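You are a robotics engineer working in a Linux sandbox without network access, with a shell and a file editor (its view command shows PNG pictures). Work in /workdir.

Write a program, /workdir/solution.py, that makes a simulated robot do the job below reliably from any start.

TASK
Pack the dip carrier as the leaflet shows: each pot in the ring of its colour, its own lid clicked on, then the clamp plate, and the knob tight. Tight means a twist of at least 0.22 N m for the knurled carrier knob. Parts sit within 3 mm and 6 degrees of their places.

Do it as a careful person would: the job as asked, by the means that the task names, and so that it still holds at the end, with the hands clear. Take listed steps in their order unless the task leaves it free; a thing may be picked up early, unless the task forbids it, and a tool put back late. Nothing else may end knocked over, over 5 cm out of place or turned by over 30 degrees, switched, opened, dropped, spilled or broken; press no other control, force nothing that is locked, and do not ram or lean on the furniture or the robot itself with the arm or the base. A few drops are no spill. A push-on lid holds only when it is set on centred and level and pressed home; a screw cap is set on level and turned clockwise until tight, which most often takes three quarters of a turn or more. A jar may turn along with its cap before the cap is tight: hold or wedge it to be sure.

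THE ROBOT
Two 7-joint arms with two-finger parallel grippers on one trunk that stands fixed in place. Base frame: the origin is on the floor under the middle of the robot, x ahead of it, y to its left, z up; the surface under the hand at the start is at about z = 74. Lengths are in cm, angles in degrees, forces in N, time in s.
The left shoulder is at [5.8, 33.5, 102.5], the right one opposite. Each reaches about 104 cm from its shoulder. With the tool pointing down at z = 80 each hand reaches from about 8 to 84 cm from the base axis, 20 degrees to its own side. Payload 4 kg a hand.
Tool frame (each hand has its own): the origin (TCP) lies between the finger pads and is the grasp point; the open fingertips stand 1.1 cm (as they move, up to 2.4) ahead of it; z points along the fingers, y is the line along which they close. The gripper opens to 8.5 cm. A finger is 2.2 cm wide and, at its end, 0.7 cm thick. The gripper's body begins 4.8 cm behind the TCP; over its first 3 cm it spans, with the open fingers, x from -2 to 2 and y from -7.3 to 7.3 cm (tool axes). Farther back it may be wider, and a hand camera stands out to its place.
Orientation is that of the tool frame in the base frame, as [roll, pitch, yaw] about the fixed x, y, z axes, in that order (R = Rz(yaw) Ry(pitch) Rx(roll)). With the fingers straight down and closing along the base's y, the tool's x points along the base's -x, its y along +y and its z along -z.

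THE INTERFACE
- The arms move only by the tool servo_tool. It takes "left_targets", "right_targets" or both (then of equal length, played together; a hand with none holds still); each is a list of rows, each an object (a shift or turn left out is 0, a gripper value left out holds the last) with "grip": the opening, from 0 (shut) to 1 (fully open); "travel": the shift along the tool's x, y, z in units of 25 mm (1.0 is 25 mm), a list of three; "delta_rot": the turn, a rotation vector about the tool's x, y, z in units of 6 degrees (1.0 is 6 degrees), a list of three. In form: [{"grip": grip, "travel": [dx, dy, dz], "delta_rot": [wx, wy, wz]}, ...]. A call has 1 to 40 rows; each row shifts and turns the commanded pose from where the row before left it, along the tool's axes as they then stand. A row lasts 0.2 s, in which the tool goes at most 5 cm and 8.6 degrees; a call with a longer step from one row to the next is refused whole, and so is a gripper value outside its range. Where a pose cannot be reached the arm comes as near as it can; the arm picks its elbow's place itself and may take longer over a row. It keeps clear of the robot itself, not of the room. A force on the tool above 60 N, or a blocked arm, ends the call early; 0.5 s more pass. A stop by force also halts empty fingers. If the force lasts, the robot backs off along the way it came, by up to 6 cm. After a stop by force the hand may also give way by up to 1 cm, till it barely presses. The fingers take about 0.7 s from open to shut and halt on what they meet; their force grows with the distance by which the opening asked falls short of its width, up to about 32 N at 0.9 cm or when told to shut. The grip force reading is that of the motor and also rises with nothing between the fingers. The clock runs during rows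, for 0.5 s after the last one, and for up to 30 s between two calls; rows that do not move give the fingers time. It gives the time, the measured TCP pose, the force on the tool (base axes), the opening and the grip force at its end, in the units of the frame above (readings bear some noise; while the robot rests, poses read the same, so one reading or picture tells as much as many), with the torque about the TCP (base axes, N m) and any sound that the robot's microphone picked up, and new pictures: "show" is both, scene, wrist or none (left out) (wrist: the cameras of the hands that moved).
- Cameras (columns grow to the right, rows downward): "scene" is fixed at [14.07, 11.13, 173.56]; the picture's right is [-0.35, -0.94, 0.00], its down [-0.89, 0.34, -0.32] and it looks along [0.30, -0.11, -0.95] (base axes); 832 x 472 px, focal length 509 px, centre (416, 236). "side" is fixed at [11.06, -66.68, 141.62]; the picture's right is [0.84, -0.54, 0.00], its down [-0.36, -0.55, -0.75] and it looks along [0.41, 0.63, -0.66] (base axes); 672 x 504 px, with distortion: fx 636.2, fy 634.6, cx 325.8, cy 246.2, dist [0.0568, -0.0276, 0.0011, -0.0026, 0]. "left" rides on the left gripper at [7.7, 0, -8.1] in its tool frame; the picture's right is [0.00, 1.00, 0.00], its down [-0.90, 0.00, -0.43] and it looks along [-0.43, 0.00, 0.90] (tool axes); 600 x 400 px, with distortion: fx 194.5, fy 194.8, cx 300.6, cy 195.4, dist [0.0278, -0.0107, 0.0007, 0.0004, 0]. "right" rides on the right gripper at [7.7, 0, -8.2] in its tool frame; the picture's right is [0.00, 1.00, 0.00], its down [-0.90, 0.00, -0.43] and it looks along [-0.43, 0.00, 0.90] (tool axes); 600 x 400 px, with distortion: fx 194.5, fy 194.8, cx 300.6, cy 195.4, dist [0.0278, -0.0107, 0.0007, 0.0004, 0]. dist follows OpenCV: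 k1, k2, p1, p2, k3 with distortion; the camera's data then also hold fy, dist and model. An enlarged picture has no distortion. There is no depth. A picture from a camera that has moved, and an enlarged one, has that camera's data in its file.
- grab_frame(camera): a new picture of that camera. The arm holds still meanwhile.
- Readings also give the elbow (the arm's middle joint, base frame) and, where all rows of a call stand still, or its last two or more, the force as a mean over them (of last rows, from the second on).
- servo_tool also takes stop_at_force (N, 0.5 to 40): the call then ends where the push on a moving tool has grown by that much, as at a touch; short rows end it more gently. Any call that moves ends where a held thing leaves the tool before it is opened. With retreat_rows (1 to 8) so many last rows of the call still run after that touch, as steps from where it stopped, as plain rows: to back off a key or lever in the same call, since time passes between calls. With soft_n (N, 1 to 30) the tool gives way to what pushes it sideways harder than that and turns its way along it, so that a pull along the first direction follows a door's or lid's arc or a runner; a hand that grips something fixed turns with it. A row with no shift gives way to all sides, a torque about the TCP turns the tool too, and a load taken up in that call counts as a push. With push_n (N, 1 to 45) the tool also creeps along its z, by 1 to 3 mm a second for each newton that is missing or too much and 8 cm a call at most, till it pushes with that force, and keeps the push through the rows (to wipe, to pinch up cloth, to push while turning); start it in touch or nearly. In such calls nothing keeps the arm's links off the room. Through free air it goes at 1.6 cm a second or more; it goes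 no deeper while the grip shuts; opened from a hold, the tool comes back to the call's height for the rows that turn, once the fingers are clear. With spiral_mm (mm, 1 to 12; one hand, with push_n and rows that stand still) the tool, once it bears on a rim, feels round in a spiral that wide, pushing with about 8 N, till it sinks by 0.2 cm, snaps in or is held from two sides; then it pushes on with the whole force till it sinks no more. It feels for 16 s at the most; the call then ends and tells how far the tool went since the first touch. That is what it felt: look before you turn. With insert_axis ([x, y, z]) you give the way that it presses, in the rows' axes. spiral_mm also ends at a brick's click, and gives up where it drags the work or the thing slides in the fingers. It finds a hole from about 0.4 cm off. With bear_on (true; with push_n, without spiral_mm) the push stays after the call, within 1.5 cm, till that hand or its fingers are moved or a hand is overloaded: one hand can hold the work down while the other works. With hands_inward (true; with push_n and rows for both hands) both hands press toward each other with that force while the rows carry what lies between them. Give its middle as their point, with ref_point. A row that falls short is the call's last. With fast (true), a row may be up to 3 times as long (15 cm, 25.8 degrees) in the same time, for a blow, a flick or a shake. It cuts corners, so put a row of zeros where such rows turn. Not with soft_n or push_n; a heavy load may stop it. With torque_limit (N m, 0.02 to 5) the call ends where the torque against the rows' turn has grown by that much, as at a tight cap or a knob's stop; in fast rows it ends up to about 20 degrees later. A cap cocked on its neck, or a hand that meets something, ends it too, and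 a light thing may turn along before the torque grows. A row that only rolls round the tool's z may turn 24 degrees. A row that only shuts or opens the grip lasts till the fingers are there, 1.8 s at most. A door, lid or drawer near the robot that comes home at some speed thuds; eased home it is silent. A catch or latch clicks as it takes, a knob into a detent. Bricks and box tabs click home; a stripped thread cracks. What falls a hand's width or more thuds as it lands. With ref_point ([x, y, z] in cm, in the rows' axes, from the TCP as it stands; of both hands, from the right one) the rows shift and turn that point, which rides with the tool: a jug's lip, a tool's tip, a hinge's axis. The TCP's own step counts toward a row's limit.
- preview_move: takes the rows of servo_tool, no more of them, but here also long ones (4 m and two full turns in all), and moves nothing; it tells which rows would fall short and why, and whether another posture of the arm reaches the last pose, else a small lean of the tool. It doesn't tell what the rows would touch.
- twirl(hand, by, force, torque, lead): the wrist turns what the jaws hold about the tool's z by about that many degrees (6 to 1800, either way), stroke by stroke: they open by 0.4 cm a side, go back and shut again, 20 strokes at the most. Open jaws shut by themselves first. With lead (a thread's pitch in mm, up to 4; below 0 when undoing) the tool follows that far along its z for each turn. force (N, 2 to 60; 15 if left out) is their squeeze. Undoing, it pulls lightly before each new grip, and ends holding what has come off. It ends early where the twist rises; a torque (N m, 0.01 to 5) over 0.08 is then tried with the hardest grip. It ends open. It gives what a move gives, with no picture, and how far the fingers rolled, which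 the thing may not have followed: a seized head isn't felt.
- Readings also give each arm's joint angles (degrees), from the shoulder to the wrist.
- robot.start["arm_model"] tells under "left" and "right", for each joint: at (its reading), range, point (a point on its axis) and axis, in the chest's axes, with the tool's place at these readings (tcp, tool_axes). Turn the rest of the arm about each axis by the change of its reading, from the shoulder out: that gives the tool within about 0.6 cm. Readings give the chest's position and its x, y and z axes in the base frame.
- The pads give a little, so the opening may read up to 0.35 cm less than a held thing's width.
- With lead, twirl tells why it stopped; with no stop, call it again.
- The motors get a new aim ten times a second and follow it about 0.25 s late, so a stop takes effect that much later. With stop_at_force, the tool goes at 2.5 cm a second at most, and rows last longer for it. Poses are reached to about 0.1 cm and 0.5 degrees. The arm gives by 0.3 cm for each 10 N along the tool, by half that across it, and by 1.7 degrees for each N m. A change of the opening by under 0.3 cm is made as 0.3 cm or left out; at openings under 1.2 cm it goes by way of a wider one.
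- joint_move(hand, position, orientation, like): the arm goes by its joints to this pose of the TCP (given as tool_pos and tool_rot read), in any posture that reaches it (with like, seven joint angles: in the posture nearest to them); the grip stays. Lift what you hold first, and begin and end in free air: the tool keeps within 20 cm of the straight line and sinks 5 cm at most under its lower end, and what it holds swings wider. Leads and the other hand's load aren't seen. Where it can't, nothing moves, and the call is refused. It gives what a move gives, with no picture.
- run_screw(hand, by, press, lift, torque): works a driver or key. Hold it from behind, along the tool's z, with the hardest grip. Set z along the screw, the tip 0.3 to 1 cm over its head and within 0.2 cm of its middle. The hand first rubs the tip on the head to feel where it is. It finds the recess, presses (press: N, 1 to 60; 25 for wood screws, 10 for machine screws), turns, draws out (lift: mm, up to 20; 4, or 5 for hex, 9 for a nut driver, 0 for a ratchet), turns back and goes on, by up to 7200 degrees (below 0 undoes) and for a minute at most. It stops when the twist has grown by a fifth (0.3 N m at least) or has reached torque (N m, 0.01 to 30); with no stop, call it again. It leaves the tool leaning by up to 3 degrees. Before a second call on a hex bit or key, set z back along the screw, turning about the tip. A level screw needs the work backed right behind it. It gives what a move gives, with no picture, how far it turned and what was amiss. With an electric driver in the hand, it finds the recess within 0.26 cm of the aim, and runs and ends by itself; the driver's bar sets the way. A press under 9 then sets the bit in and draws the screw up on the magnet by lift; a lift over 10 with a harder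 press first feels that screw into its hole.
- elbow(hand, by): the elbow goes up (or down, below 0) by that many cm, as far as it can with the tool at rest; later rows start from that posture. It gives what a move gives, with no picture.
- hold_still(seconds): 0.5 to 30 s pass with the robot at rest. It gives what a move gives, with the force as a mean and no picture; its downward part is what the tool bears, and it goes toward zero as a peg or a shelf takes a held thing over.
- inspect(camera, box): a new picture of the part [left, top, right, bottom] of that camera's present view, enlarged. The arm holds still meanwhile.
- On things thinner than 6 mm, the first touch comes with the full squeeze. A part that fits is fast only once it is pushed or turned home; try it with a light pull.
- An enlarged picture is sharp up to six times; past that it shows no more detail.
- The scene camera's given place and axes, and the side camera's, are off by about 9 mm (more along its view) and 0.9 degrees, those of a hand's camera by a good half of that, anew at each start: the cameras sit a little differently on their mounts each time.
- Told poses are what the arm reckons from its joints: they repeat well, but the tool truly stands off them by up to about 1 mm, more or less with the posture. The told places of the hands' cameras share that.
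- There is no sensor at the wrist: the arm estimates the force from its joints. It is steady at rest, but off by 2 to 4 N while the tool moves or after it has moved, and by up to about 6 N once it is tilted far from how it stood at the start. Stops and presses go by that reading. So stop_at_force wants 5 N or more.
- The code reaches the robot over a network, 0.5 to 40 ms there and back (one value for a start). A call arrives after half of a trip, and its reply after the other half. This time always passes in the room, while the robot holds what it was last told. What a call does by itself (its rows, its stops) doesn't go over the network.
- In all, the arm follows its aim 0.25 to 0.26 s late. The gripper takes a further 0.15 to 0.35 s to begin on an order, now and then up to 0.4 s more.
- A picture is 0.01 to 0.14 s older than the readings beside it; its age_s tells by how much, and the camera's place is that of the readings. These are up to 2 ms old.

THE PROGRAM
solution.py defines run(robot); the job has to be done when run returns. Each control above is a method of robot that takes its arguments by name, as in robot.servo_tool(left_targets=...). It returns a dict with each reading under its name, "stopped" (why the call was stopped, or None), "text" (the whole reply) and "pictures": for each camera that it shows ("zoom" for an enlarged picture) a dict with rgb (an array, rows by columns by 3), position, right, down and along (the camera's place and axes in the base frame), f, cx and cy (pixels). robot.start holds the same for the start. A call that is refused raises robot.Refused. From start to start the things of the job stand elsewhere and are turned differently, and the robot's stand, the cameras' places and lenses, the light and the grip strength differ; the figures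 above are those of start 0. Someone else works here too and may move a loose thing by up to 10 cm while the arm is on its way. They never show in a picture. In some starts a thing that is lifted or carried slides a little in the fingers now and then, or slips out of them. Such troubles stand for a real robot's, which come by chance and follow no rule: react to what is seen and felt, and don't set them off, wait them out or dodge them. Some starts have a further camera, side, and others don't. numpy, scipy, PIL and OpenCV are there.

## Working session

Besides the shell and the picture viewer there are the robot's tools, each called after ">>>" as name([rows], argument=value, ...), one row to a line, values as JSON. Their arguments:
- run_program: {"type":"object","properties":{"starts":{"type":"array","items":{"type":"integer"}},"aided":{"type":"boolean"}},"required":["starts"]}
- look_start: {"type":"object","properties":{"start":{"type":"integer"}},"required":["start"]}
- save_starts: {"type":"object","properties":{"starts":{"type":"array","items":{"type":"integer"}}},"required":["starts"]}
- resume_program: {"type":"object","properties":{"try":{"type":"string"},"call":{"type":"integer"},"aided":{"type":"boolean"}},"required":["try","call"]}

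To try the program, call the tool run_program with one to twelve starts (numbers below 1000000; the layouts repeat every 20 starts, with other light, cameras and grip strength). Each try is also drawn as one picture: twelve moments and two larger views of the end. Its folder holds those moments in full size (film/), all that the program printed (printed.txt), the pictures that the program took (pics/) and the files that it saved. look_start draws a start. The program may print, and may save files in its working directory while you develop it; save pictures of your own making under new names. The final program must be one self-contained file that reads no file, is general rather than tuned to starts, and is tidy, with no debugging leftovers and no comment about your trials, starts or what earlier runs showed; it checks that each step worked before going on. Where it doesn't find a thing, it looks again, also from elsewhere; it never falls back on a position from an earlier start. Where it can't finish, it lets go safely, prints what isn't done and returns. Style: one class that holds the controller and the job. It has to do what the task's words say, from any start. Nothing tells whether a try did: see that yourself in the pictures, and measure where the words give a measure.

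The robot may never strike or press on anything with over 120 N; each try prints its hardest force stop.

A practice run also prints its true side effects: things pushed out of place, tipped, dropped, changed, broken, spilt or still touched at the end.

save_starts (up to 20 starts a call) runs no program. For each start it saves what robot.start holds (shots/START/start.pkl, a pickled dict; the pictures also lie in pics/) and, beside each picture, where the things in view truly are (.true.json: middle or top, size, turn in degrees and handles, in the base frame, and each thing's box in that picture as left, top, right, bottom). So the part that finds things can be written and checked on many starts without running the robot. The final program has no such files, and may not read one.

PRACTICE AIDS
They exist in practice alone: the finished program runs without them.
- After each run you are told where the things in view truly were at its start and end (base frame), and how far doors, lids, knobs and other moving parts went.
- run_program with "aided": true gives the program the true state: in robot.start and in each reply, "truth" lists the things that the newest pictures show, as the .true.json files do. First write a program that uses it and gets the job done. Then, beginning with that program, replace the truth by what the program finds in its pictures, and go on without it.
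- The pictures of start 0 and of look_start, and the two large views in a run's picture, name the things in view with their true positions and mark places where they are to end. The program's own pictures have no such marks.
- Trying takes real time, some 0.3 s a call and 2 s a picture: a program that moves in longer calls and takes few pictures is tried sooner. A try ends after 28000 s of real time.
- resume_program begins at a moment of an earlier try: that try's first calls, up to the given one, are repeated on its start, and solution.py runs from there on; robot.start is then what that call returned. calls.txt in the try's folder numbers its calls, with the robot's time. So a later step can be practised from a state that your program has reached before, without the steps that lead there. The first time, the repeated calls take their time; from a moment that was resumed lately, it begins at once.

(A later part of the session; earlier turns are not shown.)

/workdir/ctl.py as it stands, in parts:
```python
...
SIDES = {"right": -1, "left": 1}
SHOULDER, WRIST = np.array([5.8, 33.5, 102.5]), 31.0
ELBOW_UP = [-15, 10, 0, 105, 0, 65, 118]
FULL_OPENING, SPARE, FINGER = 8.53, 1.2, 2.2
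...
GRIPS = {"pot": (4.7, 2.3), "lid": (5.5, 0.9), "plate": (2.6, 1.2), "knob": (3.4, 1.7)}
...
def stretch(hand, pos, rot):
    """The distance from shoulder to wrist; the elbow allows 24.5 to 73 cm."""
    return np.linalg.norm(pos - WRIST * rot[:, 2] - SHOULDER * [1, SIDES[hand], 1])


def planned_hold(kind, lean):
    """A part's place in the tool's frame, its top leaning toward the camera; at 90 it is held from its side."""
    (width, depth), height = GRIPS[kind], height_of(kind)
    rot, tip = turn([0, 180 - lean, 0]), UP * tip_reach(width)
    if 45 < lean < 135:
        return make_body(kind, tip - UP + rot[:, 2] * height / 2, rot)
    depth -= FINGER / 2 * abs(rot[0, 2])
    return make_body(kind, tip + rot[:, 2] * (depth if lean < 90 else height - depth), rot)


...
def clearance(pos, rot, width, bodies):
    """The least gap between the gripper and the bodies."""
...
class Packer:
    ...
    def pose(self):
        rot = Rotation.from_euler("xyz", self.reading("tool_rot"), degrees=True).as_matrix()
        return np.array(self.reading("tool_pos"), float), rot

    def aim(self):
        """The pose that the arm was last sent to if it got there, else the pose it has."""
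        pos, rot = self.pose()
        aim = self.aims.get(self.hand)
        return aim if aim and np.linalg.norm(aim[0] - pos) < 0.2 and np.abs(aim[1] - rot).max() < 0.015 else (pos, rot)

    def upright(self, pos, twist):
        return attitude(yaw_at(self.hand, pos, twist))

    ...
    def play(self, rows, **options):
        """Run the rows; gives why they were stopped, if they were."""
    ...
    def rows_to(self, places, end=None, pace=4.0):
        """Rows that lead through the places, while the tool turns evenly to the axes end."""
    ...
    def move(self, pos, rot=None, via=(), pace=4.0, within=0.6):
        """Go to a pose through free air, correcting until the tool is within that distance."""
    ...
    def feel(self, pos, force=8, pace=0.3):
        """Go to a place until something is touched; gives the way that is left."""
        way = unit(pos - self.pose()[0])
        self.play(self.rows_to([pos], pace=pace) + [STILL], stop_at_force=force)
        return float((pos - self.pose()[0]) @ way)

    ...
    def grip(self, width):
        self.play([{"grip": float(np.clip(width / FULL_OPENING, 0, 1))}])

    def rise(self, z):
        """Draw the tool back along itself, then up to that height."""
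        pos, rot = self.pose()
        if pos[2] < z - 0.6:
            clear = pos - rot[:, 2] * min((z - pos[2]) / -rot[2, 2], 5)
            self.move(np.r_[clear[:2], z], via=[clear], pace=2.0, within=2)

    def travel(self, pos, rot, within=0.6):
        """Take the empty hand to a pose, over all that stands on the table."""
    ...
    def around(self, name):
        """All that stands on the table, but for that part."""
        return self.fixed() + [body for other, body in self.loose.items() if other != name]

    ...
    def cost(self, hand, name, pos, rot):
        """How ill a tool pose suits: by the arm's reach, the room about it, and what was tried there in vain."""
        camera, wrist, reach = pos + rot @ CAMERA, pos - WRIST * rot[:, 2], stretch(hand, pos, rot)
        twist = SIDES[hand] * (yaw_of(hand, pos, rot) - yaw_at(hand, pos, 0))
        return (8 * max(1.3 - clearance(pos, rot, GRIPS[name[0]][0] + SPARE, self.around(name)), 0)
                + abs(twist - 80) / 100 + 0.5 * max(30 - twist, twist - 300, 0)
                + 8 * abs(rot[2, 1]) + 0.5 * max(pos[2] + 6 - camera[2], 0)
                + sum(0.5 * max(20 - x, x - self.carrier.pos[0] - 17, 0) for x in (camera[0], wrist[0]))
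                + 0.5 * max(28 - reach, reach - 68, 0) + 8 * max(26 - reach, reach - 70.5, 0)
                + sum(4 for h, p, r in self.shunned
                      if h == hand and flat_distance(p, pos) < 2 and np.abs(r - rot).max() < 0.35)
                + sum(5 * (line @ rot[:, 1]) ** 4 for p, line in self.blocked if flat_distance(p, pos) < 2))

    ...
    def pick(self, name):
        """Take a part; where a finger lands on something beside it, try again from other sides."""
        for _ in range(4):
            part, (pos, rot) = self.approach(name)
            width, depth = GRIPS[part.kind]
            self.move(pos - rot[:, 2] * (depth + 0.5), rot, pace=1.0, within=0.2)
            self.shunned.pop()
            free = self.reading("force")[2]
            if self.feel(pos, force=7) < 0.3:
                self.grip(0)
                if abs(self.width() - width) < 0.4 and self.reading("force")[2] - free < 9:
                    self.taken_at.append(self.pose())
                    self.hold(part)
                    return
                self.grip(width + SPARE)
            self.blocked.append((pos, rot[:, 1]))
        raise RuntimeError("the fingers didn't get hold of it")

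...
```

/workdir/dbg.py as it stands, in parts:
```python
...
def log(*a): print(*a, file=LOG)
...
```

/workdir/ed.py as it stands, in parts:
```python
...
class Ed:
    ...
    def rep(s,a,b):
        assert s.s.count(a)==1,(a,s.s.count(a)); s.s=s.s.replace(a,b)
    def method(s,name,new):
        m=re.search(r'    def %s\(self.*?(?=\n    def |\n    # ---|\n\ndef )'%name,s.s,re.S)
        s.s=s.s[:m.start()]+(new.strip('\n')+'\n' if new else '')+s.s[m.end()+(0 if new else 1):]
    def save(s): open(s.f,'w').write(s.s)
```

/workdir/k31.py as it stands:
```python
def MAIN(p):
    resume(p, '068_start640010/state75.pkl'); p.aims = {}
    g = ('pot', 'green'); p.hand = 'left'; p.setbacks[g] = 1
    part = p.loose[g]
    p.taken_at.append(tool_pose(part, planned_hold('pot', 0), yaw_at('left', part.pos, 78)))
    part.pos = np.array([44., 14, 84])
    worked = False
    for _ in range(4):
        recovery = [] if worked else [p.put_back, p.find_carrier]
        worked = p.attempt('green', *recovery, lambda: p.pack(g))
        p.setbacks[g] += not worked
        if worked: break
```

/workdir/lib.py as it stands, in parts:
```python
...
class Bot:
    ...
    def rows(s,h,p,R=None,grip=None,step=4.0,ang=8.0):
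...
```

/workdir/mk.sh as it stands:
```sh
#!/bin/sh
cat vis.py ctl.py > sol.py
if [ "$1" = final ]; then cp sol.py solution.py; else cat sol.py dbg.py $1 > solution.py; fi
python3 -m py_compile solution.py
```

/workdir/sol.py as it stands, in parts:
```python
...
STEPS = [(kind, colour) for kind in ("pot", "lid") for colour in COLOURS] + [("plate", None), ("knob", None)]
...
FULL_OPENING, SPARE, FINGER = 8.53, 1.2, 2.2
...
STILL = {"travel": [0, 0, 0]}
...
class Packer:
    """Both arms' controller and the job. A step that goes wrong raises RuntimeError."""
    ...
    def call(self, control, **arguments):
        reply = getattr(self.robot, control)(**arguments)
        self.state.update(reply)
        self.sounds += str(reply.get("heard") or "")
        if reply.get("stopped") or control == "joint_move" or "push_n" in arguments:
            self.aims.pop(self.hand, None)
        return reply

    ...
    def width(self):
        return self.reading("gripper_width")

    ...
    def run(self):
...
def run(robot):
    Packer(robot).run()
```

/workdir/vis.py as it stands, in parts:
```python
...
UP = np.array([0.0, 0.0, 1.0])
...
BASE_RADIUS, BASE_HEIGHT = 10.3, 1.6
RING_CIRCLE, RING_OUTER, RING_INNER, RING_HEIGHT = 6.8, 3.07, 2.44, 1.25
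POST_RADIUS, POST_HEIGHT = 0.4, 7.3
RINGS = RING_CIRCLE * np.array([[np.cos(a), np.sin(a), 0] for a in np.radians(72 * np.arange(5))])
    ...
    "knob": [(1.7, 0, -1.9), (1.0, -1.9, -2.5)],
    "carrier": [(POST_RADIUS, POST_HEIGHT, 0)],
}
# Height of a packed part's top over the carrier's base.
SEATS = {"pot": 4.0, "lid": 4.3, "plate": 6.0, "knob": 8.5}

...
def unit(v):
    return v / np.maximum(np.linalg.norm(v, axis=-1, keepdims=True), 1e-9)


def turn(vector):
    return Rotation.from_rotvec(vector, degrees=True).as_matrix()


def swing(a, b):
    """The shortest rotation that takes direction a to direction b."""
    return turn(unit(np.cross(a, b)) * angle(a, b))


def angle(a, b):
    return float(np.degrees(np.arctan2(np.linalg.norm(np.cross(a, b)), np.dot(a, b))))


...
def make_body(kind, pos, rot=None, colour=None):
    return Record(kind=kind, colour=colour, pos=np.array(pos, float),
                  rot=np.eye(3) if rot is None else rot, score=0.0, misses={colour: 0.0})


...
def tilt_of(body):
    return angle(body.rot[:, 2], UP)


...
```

```bash
cd /workdir; grep -n "SOLIDS" vis.py ctl.py; cat > e40.py <<'E'
from ed import Ed
v=Ed('vis.py')
v.rep('''    "carrier": [(POST_RADIUS, POST_HEIGHT, 0)],
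''','''    "carrier": [(POST_RADIUS, POST_HEIGHT, 0)],
    "base": [(BASE_RADIUS, 0, -BASE_HEIGHT), (50, -BASE_HEIGHT, -10)],
    "ring": [(RING_OUTER, RING_HEIGHT, 0)],
''')
v.save()
e=Ed('ctl.py')
e.rep('''SHOULDER, WRIST = np.array([5.8, 33.5, 102.5]), 31.0
''','''SHOULDER, UPPER_ARM, FOREARM, WRIST = np.array([5.8, 33.5, 102.5]), 42.1, 31.4, 31.0
''')
e.rep('''def planned_hold(kind, lean):''','''def wrist_bend(hand, pos, rot):
    """The angle between forearm and tool, with the elbow up; the wrist allows 117 degrees."""
    line, reach = pos - WRIST * rot[:, 2] - SHOULDER * [1, SIDES[hand], 1], stretch(hand, pos, rot)
    dip = np.arccos(np.clip((reach ** 2 + FOREARM ** 2 - UPPER_ARM ** 2) / (2 * reach * FOREARM), -1, 1))
    return angle(turn(unit(np.cross(UP, line)) * np.degrees(dip)) @ line, rot[:, 2])


def planned_hold(kind, lean):''')
e.method('rise','''    def rise(self, z):
        """Take the tool up to that height; a leaning one is first drawn back along itself, then set upright."""
        pos, rot = self.pose()
        if pos[2] < z - 0.6:
            if angle(rot[:, 2], -UP) > 3:
                self.play(self.rows_to([pos - rot[:, 2] * 4], pace=2.0))
            self.move(np.r_[self.aim()[0][:2], z], swing(-rot[:, 2], UP) @ rot, pace=2.0, within=2)
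''')
e.rep('''        return (8 * max(1.3 - clearance(pos, rot, GRIPS[name[0]][0] + SPARE, self.around(name)), 0)
''','''        width, rings = GRIPS[name[0]][0] + SPARE, self.carrier.pos + RINGS @ self.carrier.rot.T
        ground = [make_body("base", self.carrier.pos)] + [make_body("ring", ring) for ring in rings]
        return (8 * max(1.3 - clearance(pos, rot, width, self.around(name)), 0)
                + 8 * max(0.3 - clearance(pos, rot, width, ground), 0)
                + 0.5 * max(wrist_bend(hand, pos + UP * 10, rot) - 105, 0)
''')
e.rep('''            if self.feel(pos, force=7) < 0.3:
                self.grip(0)
''','''            short = self.feel(pos, force=7)
            if short < (0.7 if 45 < tilt_of(part) < 135 else 0.3):
                if short > 0.3:
                    self.move(pos - rot[:, 2] * (short + 0.25), within=0.15)
                self.grip(0)
''')
e.save()
E
cp vis.py vis_v7.py; python3 e40.py; sed -i 's/g = (.pot., .green.); p.hand/g = ("pot", "green"); p.hand/' k31.py; ./mk.sh k31.py; cat ed.py
```

```text
vis.py:25:SOLIDS = {
vis.py:77:            for radius, top, bottom in SOLIDS[body.kind]]
vis.py:81:    return -SOLIDS[kind][-1][2]
vis.py:89:    return BASE_RADIUS if body.kind == "carrier" else max(radius for radius, _, _ in SOLIDS[body.kind])
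import re
class Ed:
    def __init__(s,f): s.f='/workdir/'+f; s.s=open(s.f).read()
    def rep(s,a,b):
        assert s.s.count(a)==1,(a,s.s.count(a)); s.s=s.s.replace(a,b)
    def method(s,name,new):
        m=re.search(r'    def %s\(self.*?(?=\n    def |\n    # ---|\n\ndef )'%name,s.s,re.S)
        s.s=s.s[:m.start()]+(new.strip('\n')+'\n' if new else '')+s.s[m.end()+(0 if new else 1):]
    def save(s): open(s.f,'w').write(s.s)
```

>>> resume_program(try="067_start640010", call=90)

```text
start 640010: the program ran to its end; ended at 278 s after 70 calls; force stops 0; side effects: none; picture: runs/070_start640010/film.png
truly, at the start (base frame, cm): slate dip carrier middle [52.8, 1.0, 78.5], turned -90.0 degrees; red dip pot middle [39.0, -17.5, 76.8], turned -8.0 degrees; yellow dip pot middle [48.1, 17.0, 76.8], turned 87.0 degrees; green dip pot middle [41.8, 19.0, 76.8], turned 90.0 degrees; blue dip pot middle [35.4, -25.4, 76.0], turned -3.0 degrees; white dip pot middle [41.3, 30.6, 76.8], turned -108.0 degrees; clamp plate middle [61.6, -18.5, 75.6], turned 90.0 degrees; red dip lid middle [61.3, 16.3, 75.3], turned 178.0 degrees; yellow dip lid middle [50.0, -17.0, 75.3], turned 90.0 degrees; green dip lid middle [59.8, 28.0, 75.3], turned 90.0 degrees; blue dip lid middle [50.8, 28.0, 75.3], turned 90.0 degrees; white dip lid middle [51.5, -33.2, 75.3], turned 111.0 degrees; knurled carrier knob middle [43.3, -32.5, 76.0], turned 40.0 degrees; dip pot board middle [52.8, 26.0, 74.4], turned -90.0 degrees; dip lid board middle [52.8, -24.0, 74.4], turned -90.0 degrees
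truly, at the end (base frame, cm): slate dip carrier middle [52.8, 1.0, 78.5], turned -90.0 degrees; red dip pot middle [39.0, -17.5, 76.8], turned -8.0 degrees; yellow dip pot middle [50.7, -5.4, 77.6], turned 103.0 degrees; green dip pot middle [58.4, -3.1, 77.6], turned 60.0 degrees; blue dip pot middle [35.4, -25.4, 76.0], turned -3.0 degrees; white dip pot middle [41.3, 30.6, 76.8], turned -109.0 degrees; clamp plate middle [61.6, -18.5, 75.6], turned 90.0 degrees; red dip lid middle [61.3, 16.3, 75.3], turned 178.0 degrees; yellow dip lid middle [50.0, -17.0, 75.3], turned 90.0 degrees; green dip lid middle [59.8, 28.0, 75.3], turned 90.0 degrees; blue dip lid middle [50.8, 28.0, 75.3], turned 90.0 degrees; white dip lid middle [51.5, -33.2, 75.3], turned 111.0 degrees; knurled carrier knob middle [43.3, -32.5, 76.0], turned 40.0 degrees; dip carrier leaflet middle [82.5, -10.3, 87.3], turned -97.0 degrees; dip lid board middle [52.8, -24.0, 74.4], turned -90.0 degrees; dip pot board middle [52.8, 26.0, 74.4], turned -90.0 degrees
green: it had toppled and was turned
twists pops 0 0 calls 70 pics 21 sim 278.0 real 146
```

```bash
cd /workdir; grep -v -E '^      (fit|spot)|look ' runs/070_start640010/log.txt | cut -c1-215 | sed -n 18,50p; ls k*.py | tr '\n' ' '; grep -l -i "drop\|slip" k*.py
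```

```text
    #20 servo l n6   t 170.9 [38.52, 21.32, 96.88] [180.0, 0.1, -172.4] F [-0.6, -0.5, -0.4] Mz -0.09 w 8.52 J [-13, 14, -40, 109, 10, 60, 142] [ 0.04 -0.01 -0.07]  
    #22 servo l n6   t 172.7 [54.26, 22.25, 96.89] [-179.8, 0.1, -150.2] F [-1.2, 0.7, -0.3] Mz -0.07 w 8.52 J [-5, 32, -28, 82, 15, 70, 125] [ 0.09  0.01 -0.06]  
  PLAN green pot [41.94  9.13 76.37] t89.6 s0.60 left lean 76 twist 144 d 37.5 clear 7.6 cpu 0.2
    #24 servo l n8   t 204.8 [40.68, 10.74, 88.2] [-170.0, 13.5, -136.4] F [-0.8, 0.9, -0.1] Mz -0.07 w 8.52 J [38, 20, -5, 120, 28, 32, 72] [ 0.01 -0.   -0.  ]  
    #25 servo l n1  g0.69 t 206.1 [40.69, 10.74, 88.2] [-170.0, 13.5, -136.4] F [-1.0, 1.1, -0.1] Mz -0.07 w 5.92 J [38, 20, -5, 120, 28, 32, 72] [ 0.02 -0.   -0.  ]  
    #27 servo l n4   t 207.5 [41.3, 10.16, 83.47] [-170.0, 13.5, -135.9] F [-1.5, -0.5, -0.1] Mz 0.01 w 5.92 J [41, 27, -1, 121, 34, 24, 65] [ 0.   -0.03 -0.08]  
    #28 servo l n8 {'stop_at_force': 10}  t 209.6 [42.2, 10.33, 80.52] [-170.0, 13.5, -135.9] F [0.3, 0.0, -1.6] Mz 0.05 w 5.92 J [43, 32, 2, 122, 36, 19, 62] [ 0.02  0.03 -0.06]  
    #29 servo l n1   t 210.3 [42.21, 10.31, 80.54] [-169.9, 13.5, -135.9] F [0.4, 0.3, -1.7] Mz 0.03 w 5.92 J [43, 32, 2, 122, 36, 19, 62] [ 0.03  0.01 -0.04]  
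    #31 servo l n3   t 211.6 [42.38, 10.2, 79.96] [-170.4, 13.8, -136.0] F [-1.7, 0.5, -0.2] Mz 0.07 w 5.92 J [43, 33, 3, 121, 37, 19, 62] [ 0.05 -0.06 -0.08]  
    #32 servo l n11 {'stop_at_force': 7}  t 214.3 [43.18, 10.34, 77.31] [-170.4, 13.8, -136.0] F [-0.3, -0.3, 0.1] Mz -0.02 w 5.92 J [45, 37, 6, 121, 39, 14, 60] [ 0.05 -0.04 -0.05]  
    #33 servo l n1  g0.00 t 216.1 [43.18, 10.35, 77.32] [-170.4, 13.7, -136.0] F [-0.5, -0.3, 0.1] Mz -0.02 w 4.68 J [44, 37, 6, 121, 39, 14, 60] [ 0.05 -0.03 -0.04]  
> turn_over ('pot', 'green') (after call 33)
> carry (after call 33)
    #34 servo l n10   t 218.6 [43.22, 10.33, 84.57] [-170.4, 13.8, -136.0] F [-1.6, 0.7, -1.6] Mz 0.0 w 4.68 J [37, 27, -4, 118, 33, 28, 69] [ 0.04 -0.02 -0.08]  
    #35 servo l n19   t 222.9 [49.07, 18.19, 84.54] [179.6, -62.2, -125.6] F [0.1, 1.2, 0.8] Mz -0.08 w 4.68 J [-27, 72, -43, 71, -9, 84, 125] [ 0.03 -0.06 -0.11]  
    #36 servo l n8   t 225.1 [49.04, 18.24, 78.92] [179.6, -62.1, -125.6] F [1.1, 0.0, 0.1] Mz -0.25 w 4.68 J [-26, 78, -42, 70, -7, 81, 128] [ 0.   -0.01 -0.05]  
    #37 servo l n13 {'stop_at_force': 6}  t 227.7 [49.1, 18.18, 77.64] [179.7, -62.2, -125.7] F [0.3, 0.3, 2.4] Mz -0.23 w 4.68 J [-26, 79, -42, 69, -6, 81, 128] [ 0.06 -0.07  0.87] stopped in row 10 (left hand): th
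    #38 servo l n1  g0.69 t 228.8 [49.1, 18.18, 77.64] [179.7, -62.2, -125.7] F [0.7, 0.6, 1.7] Mz -0.25 w 5.96 J [-26, 79, -42, 69, -6, 81, 128]   
!! pack: it had toppled and was turned
> put_back (after call 38)
> find_carrier (after call 38)
    #39 servo l n3   t 229.9 [51.11, 21.02, 79.47] [179.7, -62.2, -125.7] F [1.2, 0.5, 1.4] Mz -0.25 w 5.96 J [-27, 79, -41, 63, -6, 87, 128] [-0.07 -0.02 -0.04]  
    #40 servo l n15   t 233.4 [51.15, 21.01, 87.59] [-179.6, 0.2, -126.1] F [-1.8, 0.0, 0.0] Mz -0.09 w 5.96 J [-2, 35, -26, 97, 18, 53, 95] [-0.03 -0.03  0.04]  
    #41 servo l n1  g1.00 t 234.7 [51.15, 21.01, 87.59] [-179.6, 0.2, -126.1] F [-1.4, 0.1, -0.2] Mz -0.09 w 8.52 J [-2, 35, -26, 97, 18, 53, 95] [-0.03 -0.03  0.04]  
    #42 servo l n10   t 237.2 [49.35, 0.03, 99.5] [-179.9, 0.2, -179.4] F [0.8, -1.9, 0.1] Mz -0.06 w 8.52 J [17, 40, -41, 67, 25, 81, 125] [-0.15 -0.01 -0.05]  
    #44 servo l n6   t 239.2 [54.23, 0.87, 88.46] [179.9, -0.1, 170.4] F [-0.4, 0.4, 0.1] Mz -0.07 w 8.52 J [15, 51, -40, 69, 32, 71, 135] [-0.09 -0.05 -0.09]  
    #46 servo l n9   t 241.5 [50.27, -0.61, 95.52] [180.0, 0.2, -144.8] F [-0.1, -1.5, 0.9] Mz -0.05 w 8.52 J [21, 41, -32, 69, 21, 75, 93] [-0.13 -0.04 -0.03]  
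    #48 servo l n8   t 243.7 [53.06, 3.13, 89.04] [180.0, 0.3, -99.8] F [-1.9, 0.4, -0.5] Mz -0.05 w 8.52 J [22, 43, -20, 75, 15, 64, 57] [-0.11 -0.01 -0.01]  
    #50 servo l n13   t 246.8 [51.34, 1.79, 88.54] [-180.0, -0.2, -24.5] F [-0.3, -0.9, -0.3] Mz -0.1 w 8.52 J [34, 40, -1, 78, 1, 61, -10] [-0.14 -0.   -0.01]  
> pack ('pot', 'green') (after call 51)
> on_seat ('pot', 'green') (after call 51)
  PLAN green pot [48.22 17.03 79.07] t14.0 s0.00 left lean 0 twist 78 d 44.9 clear 6.3 cpu 0.1
    #52 servo l n18   t 251.3 [47.2, 15.68, 89.81] [-179.4, 14.2, -123.1] F [-1.3, 1.4, -0.8] Mz -0.1 w 8.52 J [19, 29, -19, 102, 29, 55, 69] [-0.07 -0.   -0.02]  
k1.py k10.py k11.py k12.py k13.py k14.py k15.py k16.py k17.py k18.py k19.py k2.py k20.py k21.py k22.py k23.py k24.py k25.py k26.py k27.py k28.py k29.py k3.py k30.py k31.py k4.py k5.py k6.py k7.py k8.py k9.py 
```

```bash
cd /workdir; for r in runs/0[3-6]*; do n=$(grep -c "" $r/printed.txt); s=$(grep -h "slipped" $r/printed.txt | cut -d: -f1 | tr '\n' ','); [ -n "$s" ] && echo "${r#runs/} $s"; done; echo; cat runs/0[3-6]*/printed.txt | grep -v -E "^twists|packed" | sed -E 's/^(white|blue|green|yellow|red) //' | cut -c1-70 | sort | uniq -c | sort -rn | head -30; grep -h -B3 "left the tool\|slipped" runs/0[45]*/log.txt | grep "servo" | cut -c1-140 | tail -30
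```

```text
055_start51219 green pot,plate,
067_start640001 yellow pot,
067_start640003 blue pot,blue pot,
067_start640005 red pot,
067_start640009 blue pot,
067_start640010 green pot,green pot,

      8 pot: it slipped out of the fingers
      6 pot: the arm can't reach its place
      5 press -0.09 popsnap
      5 [('b', 79.3, 0, [78.8, 79.9]), ('c', 80.8, 0, [79.9, 81.6]), ('g', 79.
      4 press -0.10 poppopsnap
      4 press -0.07 popsnap
      3 green: the arm can't reach its place
      2 {'name': 'knurled carrier knob', 'centre': [47.8, -4.0, 82.9], 'size':
      2 tight [('b', 79.3, 0, -9.0), ('c', 80.7, 0, 105.0), ('g', 79.3, 0, 100
      2 right_
      2 press -0.11 pop, popsnapsnappoppopsnap
      2 press -0.08 popsnappopsnappopsnappop
      2 left_tool_rot: [179.9, 0.3, -105.4]
      2 left_joint angles: [-19.6, 6.6, -4.4, 108.5, 0.9, 64.8, 120.3]
      2 left_gripper_width: 8.51
      2 left_elbow: [10.3, 35.1, 144.3]
      2 True
      2 7 8 -114.0 
      2 3 8 138.0 
      2 3 -8 139.0 
      2 0.54 -160.0 82.8 
      2 
      1 {'name': 'knurled carrier knob', 'centre': [51.7, 1.4, 83.6], 'size': 
      1 {'name': 'knurled carrier knob', 'centre': [47.8, -4.0, 83.6], 'size':
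      1 undo6 [('b', 79.3, 0, [78.8, 79.9]), ('c', 80.8, 0, [79.9, 81.6]), ('g
      1 undo1 [('b', 79.3, 0, [78.8, 79.9]), ('c', 80.8, 0, [79.9, 81.6]), ('g
      1 undo0 [('b', 79.3, 0, [78.8, 79.9]), ('c', 80.8, 0, [79.9, 81.6]), ('g
      1 unclicked [('b', 79.4, 0, -9.0), ('c', 75.6, 0, 90.0), ('g', 79.4, 0, 
      1 twirl -123.0 -90.0 pop
      1 twirl -123.0 -90.0 
```

```bash
cd /workdir; for r in runs/0[0-2]*; do s=$(grep -h "slipped\|wasn't seen in\|didn't go into" $r/printed.txt | cut -c1-28 | tr '\n' ','); [ -n "$s" ] && echo "${r#runs/} $s"; done; ls -d runs/0[0-6]* | sed 's/_start.*//' | uniq -c | awk '$1>3{printf "%s:%s ",$2,$1}'; echo; grep -h "left the tool\|left the t" runs/*/log.txt | cut -c1-100 | head; grep -l "def MAIN" k*.py | xargs grep -l "play" ; head -50 k12.py
```

```text
009_start0 white pot: it slipped out of,red pot: it slipped out of t,
016_start14 blue lid: it slipped out of ,
016_start17 yellow pot: it slipped out o,
016_start3 green pot: it slipped out of,white lid: it slipped out of,white lid: it slipped out of,white lid: it slipped out of,
016_start6 blue pot: it slipped out of ,white lid: it slipped out of,
019_start137 plate: it slipped out of the,
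019_start14 white pot: it slipped out of,
019_start6 green pot: it slipped out of,green pot: it didn't go into,
021_start0 ('lid', 'yellow') it slipped,
021_start10 ('pot', 'red') it slipped ou,
022_start2 yellow pot: it slipped out o,yellow lid: it slipped out o,
026_start300 white pot: it slipped out of,
026_start316 blue pot: it slipped out of ,
027_start70014 white pot: it slipped out of,
runs/007:6 runs/015:6 runs/016:7 runs/017:12 runs/019:12 runs/022:4 runs/023:10 runs/026:10 runs/027:10 runs/050:4 runs/055:10 runs/056:10 runs/066:4 runs/067:10 
    #65 servo l n8   t 107.6 [36.22, 29.78, 83.97] [-179.9, 0.4, -106.5] F [1.6, -0.5, -1.2] Mz -0.0
    #160 servo r n6   t 252.4 [33.28, -17.28, 82.56] [-179.8, 0.3, 130.3] F [-0.1, -0.4, 0.8] Mz -0.
    #194 servo l n15   t 314.4 [53.54, 24.62, 83.48] [180.0, 0.1, -125.1] F [-0.3, -0.8, 1.2] Mz -0.
    #145 servo l n9   t 226.6 [38.61, 16.47, 85.05] [179.7, -0.1, -129.2] F [0.8, -0.3, 0.7] Mz -0.1
    #107 servo l n9   t 182.5 [31.92, 19.05, 85.3] [-179.6, 0.0, -124.8] F [-2.4, -0.6, -1.5] Mz -0.
    #201 servo r n10   t 328.3 [24.21, -21.22, 78.23] [179.8, 3.8, 51.5] F [0.2, -0.2, -0.5] Mz -0.0
    #225 servo r n10   t 362.4 [24.67, -21.6, 78.33] [179.9, 8.1, 51.5] F [-0.3, -0.3, -0.7] Mz -0.0
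    #249 servo r n10   t 395.7 [24.96, -22.04, 78.47] [179.8, 8.0, 50.3] F [-0.1, -0.3, 0.4] Mz -0.0
    #88 servo r n24   t 140.4 [59.59, -25.08, 85.17] [179.5, 0.0, 114.9] F [-0.8, 0.7, 0.4] Mz 0.08 
    #213 servo r n32   t 336.4 [35.06, -29.55, 83.41] [179.8, 0.0, 102.8] F [1.1, -0.6, -0.2] Mz 0.0
k1.py
k10.py
k12.py
k13.py
k21.py
k22.py
k23.py
k26.py
k27.py
k3.py
k4.py
k5.py
k9.py
def MAIN(p):
    R=p.robot.r
    def truth(cam='right'):
        return {t['name']:t for t in R.grab_frame(camera=cam)['truth']}
    p.hand='right'
    k=truth()['knurled carrier knob']
    base=np.array(k['centre'])+UP*(1.25+tip_reach(3.4))
    pos=base-UP*1.7
    mid=yaw_at('right',pos,175)
    p.travel(pos+UP*5,attitude(mid+40)); p.grip(4.6)
    def rep(a):
        T=truth(); print(a,T['knurled carrier knob']['yaw'],T['slate dip carrier']['yaw'] if 'slate dip carrier' in T else '',p.sounds); p.sounds=''
    def strokes(depth,n=2,span=60,**o):
        q=base-UP*depth
        for i in range(n):
            p.move(q,attitude(mid+span/2),pace=1.0,within=.15); p.grip(0)
            p.play(p.rows_to([q],attitude(mid-span/2))+[STILL]*2,**o); p.grip(4.6)
    rep('start')
    strokes(1.0); rep('1.0')
    strokes(1.7); rep('1.7')
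    strokes(1.7); rep('1.7')
    strokes(2.3); rep('2.3')
    strokes(2.9); rep('2.9')
    strokes(3.5); rep('3.5')
    p.move(pos,attitude(mid+30),pace=1.0,within=.15)
    for i in range(2):
        r=p.call('twirl',hand='right',by=120,force=60,torque=1.5,lead=1.25); print(r['text'][:300]); p.aims.clear(); rep('twirl')
    p.park()
```

```bash
cd /workdir; cat > stress.py <<'E'
class Done(Exception): pass
RNG = np.random.default_rng(); PENDING = {}; HIST = []
_play = Packer.play
def play(self, rows, **options):
    name = self.held and (self.held.kind, self.held.colour)
    if name in PENDING and not options and 'grip' not in rows[0] and len(rows) < 40:
        moving = [r for r in rows if r is not STILL]
        if PENDING[name] < len(moving):
            k = PENDING.pop(name); rows = [dict(r) for r in rows[:k + 4]]
            rows[k]['grip'] = (GRIPS[name[0]][0] + 0.7) / FULL_OPENING
            self.call('servo_tool', **{self.hand + '_targets': rows + [STILL]}); self.aims.clear()
            log('DROP', name, self.pose()[0], 'from carrier', (self.pose()[0] - self.carrier.pos))
            _play(self, [{'grip': 0.0}])
            if abs(self.width() - GRIPS[name[0]][0]) < 0.5: return None
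            raise RuntimeError('DROP')
        PENDING[name] -= len(moving)
    return _play(self, rows, **options)
Packer.play = play
def clamp(self): raise Done
Packer.clamp = clamp
_attempt = Packer.attempt
def attempt(self, what, *actions):
    import io, contextlib
    out = io.StringIO()
    with contextlib.redirect_stdout(out): r = _attempt(self, what, *actions)
    if not r: HIST.append(out.getvalue().strip().replace('it had toppled and was ', '')[:50])
    return r
Packer.attempt = attempt
def MAIN(p):
    RNG = np.random.default_rng(int(1000 * p.state['left_tool_pos'][0] + 100000))
    for name in STEPS:
        if name[0] in KINDS: PENDING[name] = int(RNG.integers(3, 24))
    try: p.run()
    except Done: print('DONE')
    print('; '.join(HIST).replace(' pot: ', 'P ').replace(' lid: ', 'L '))
KINDS = ('pot', 'lid', 'plate', 'knob')
E
./mk.sh stress.py
```

```text
(no output)
```

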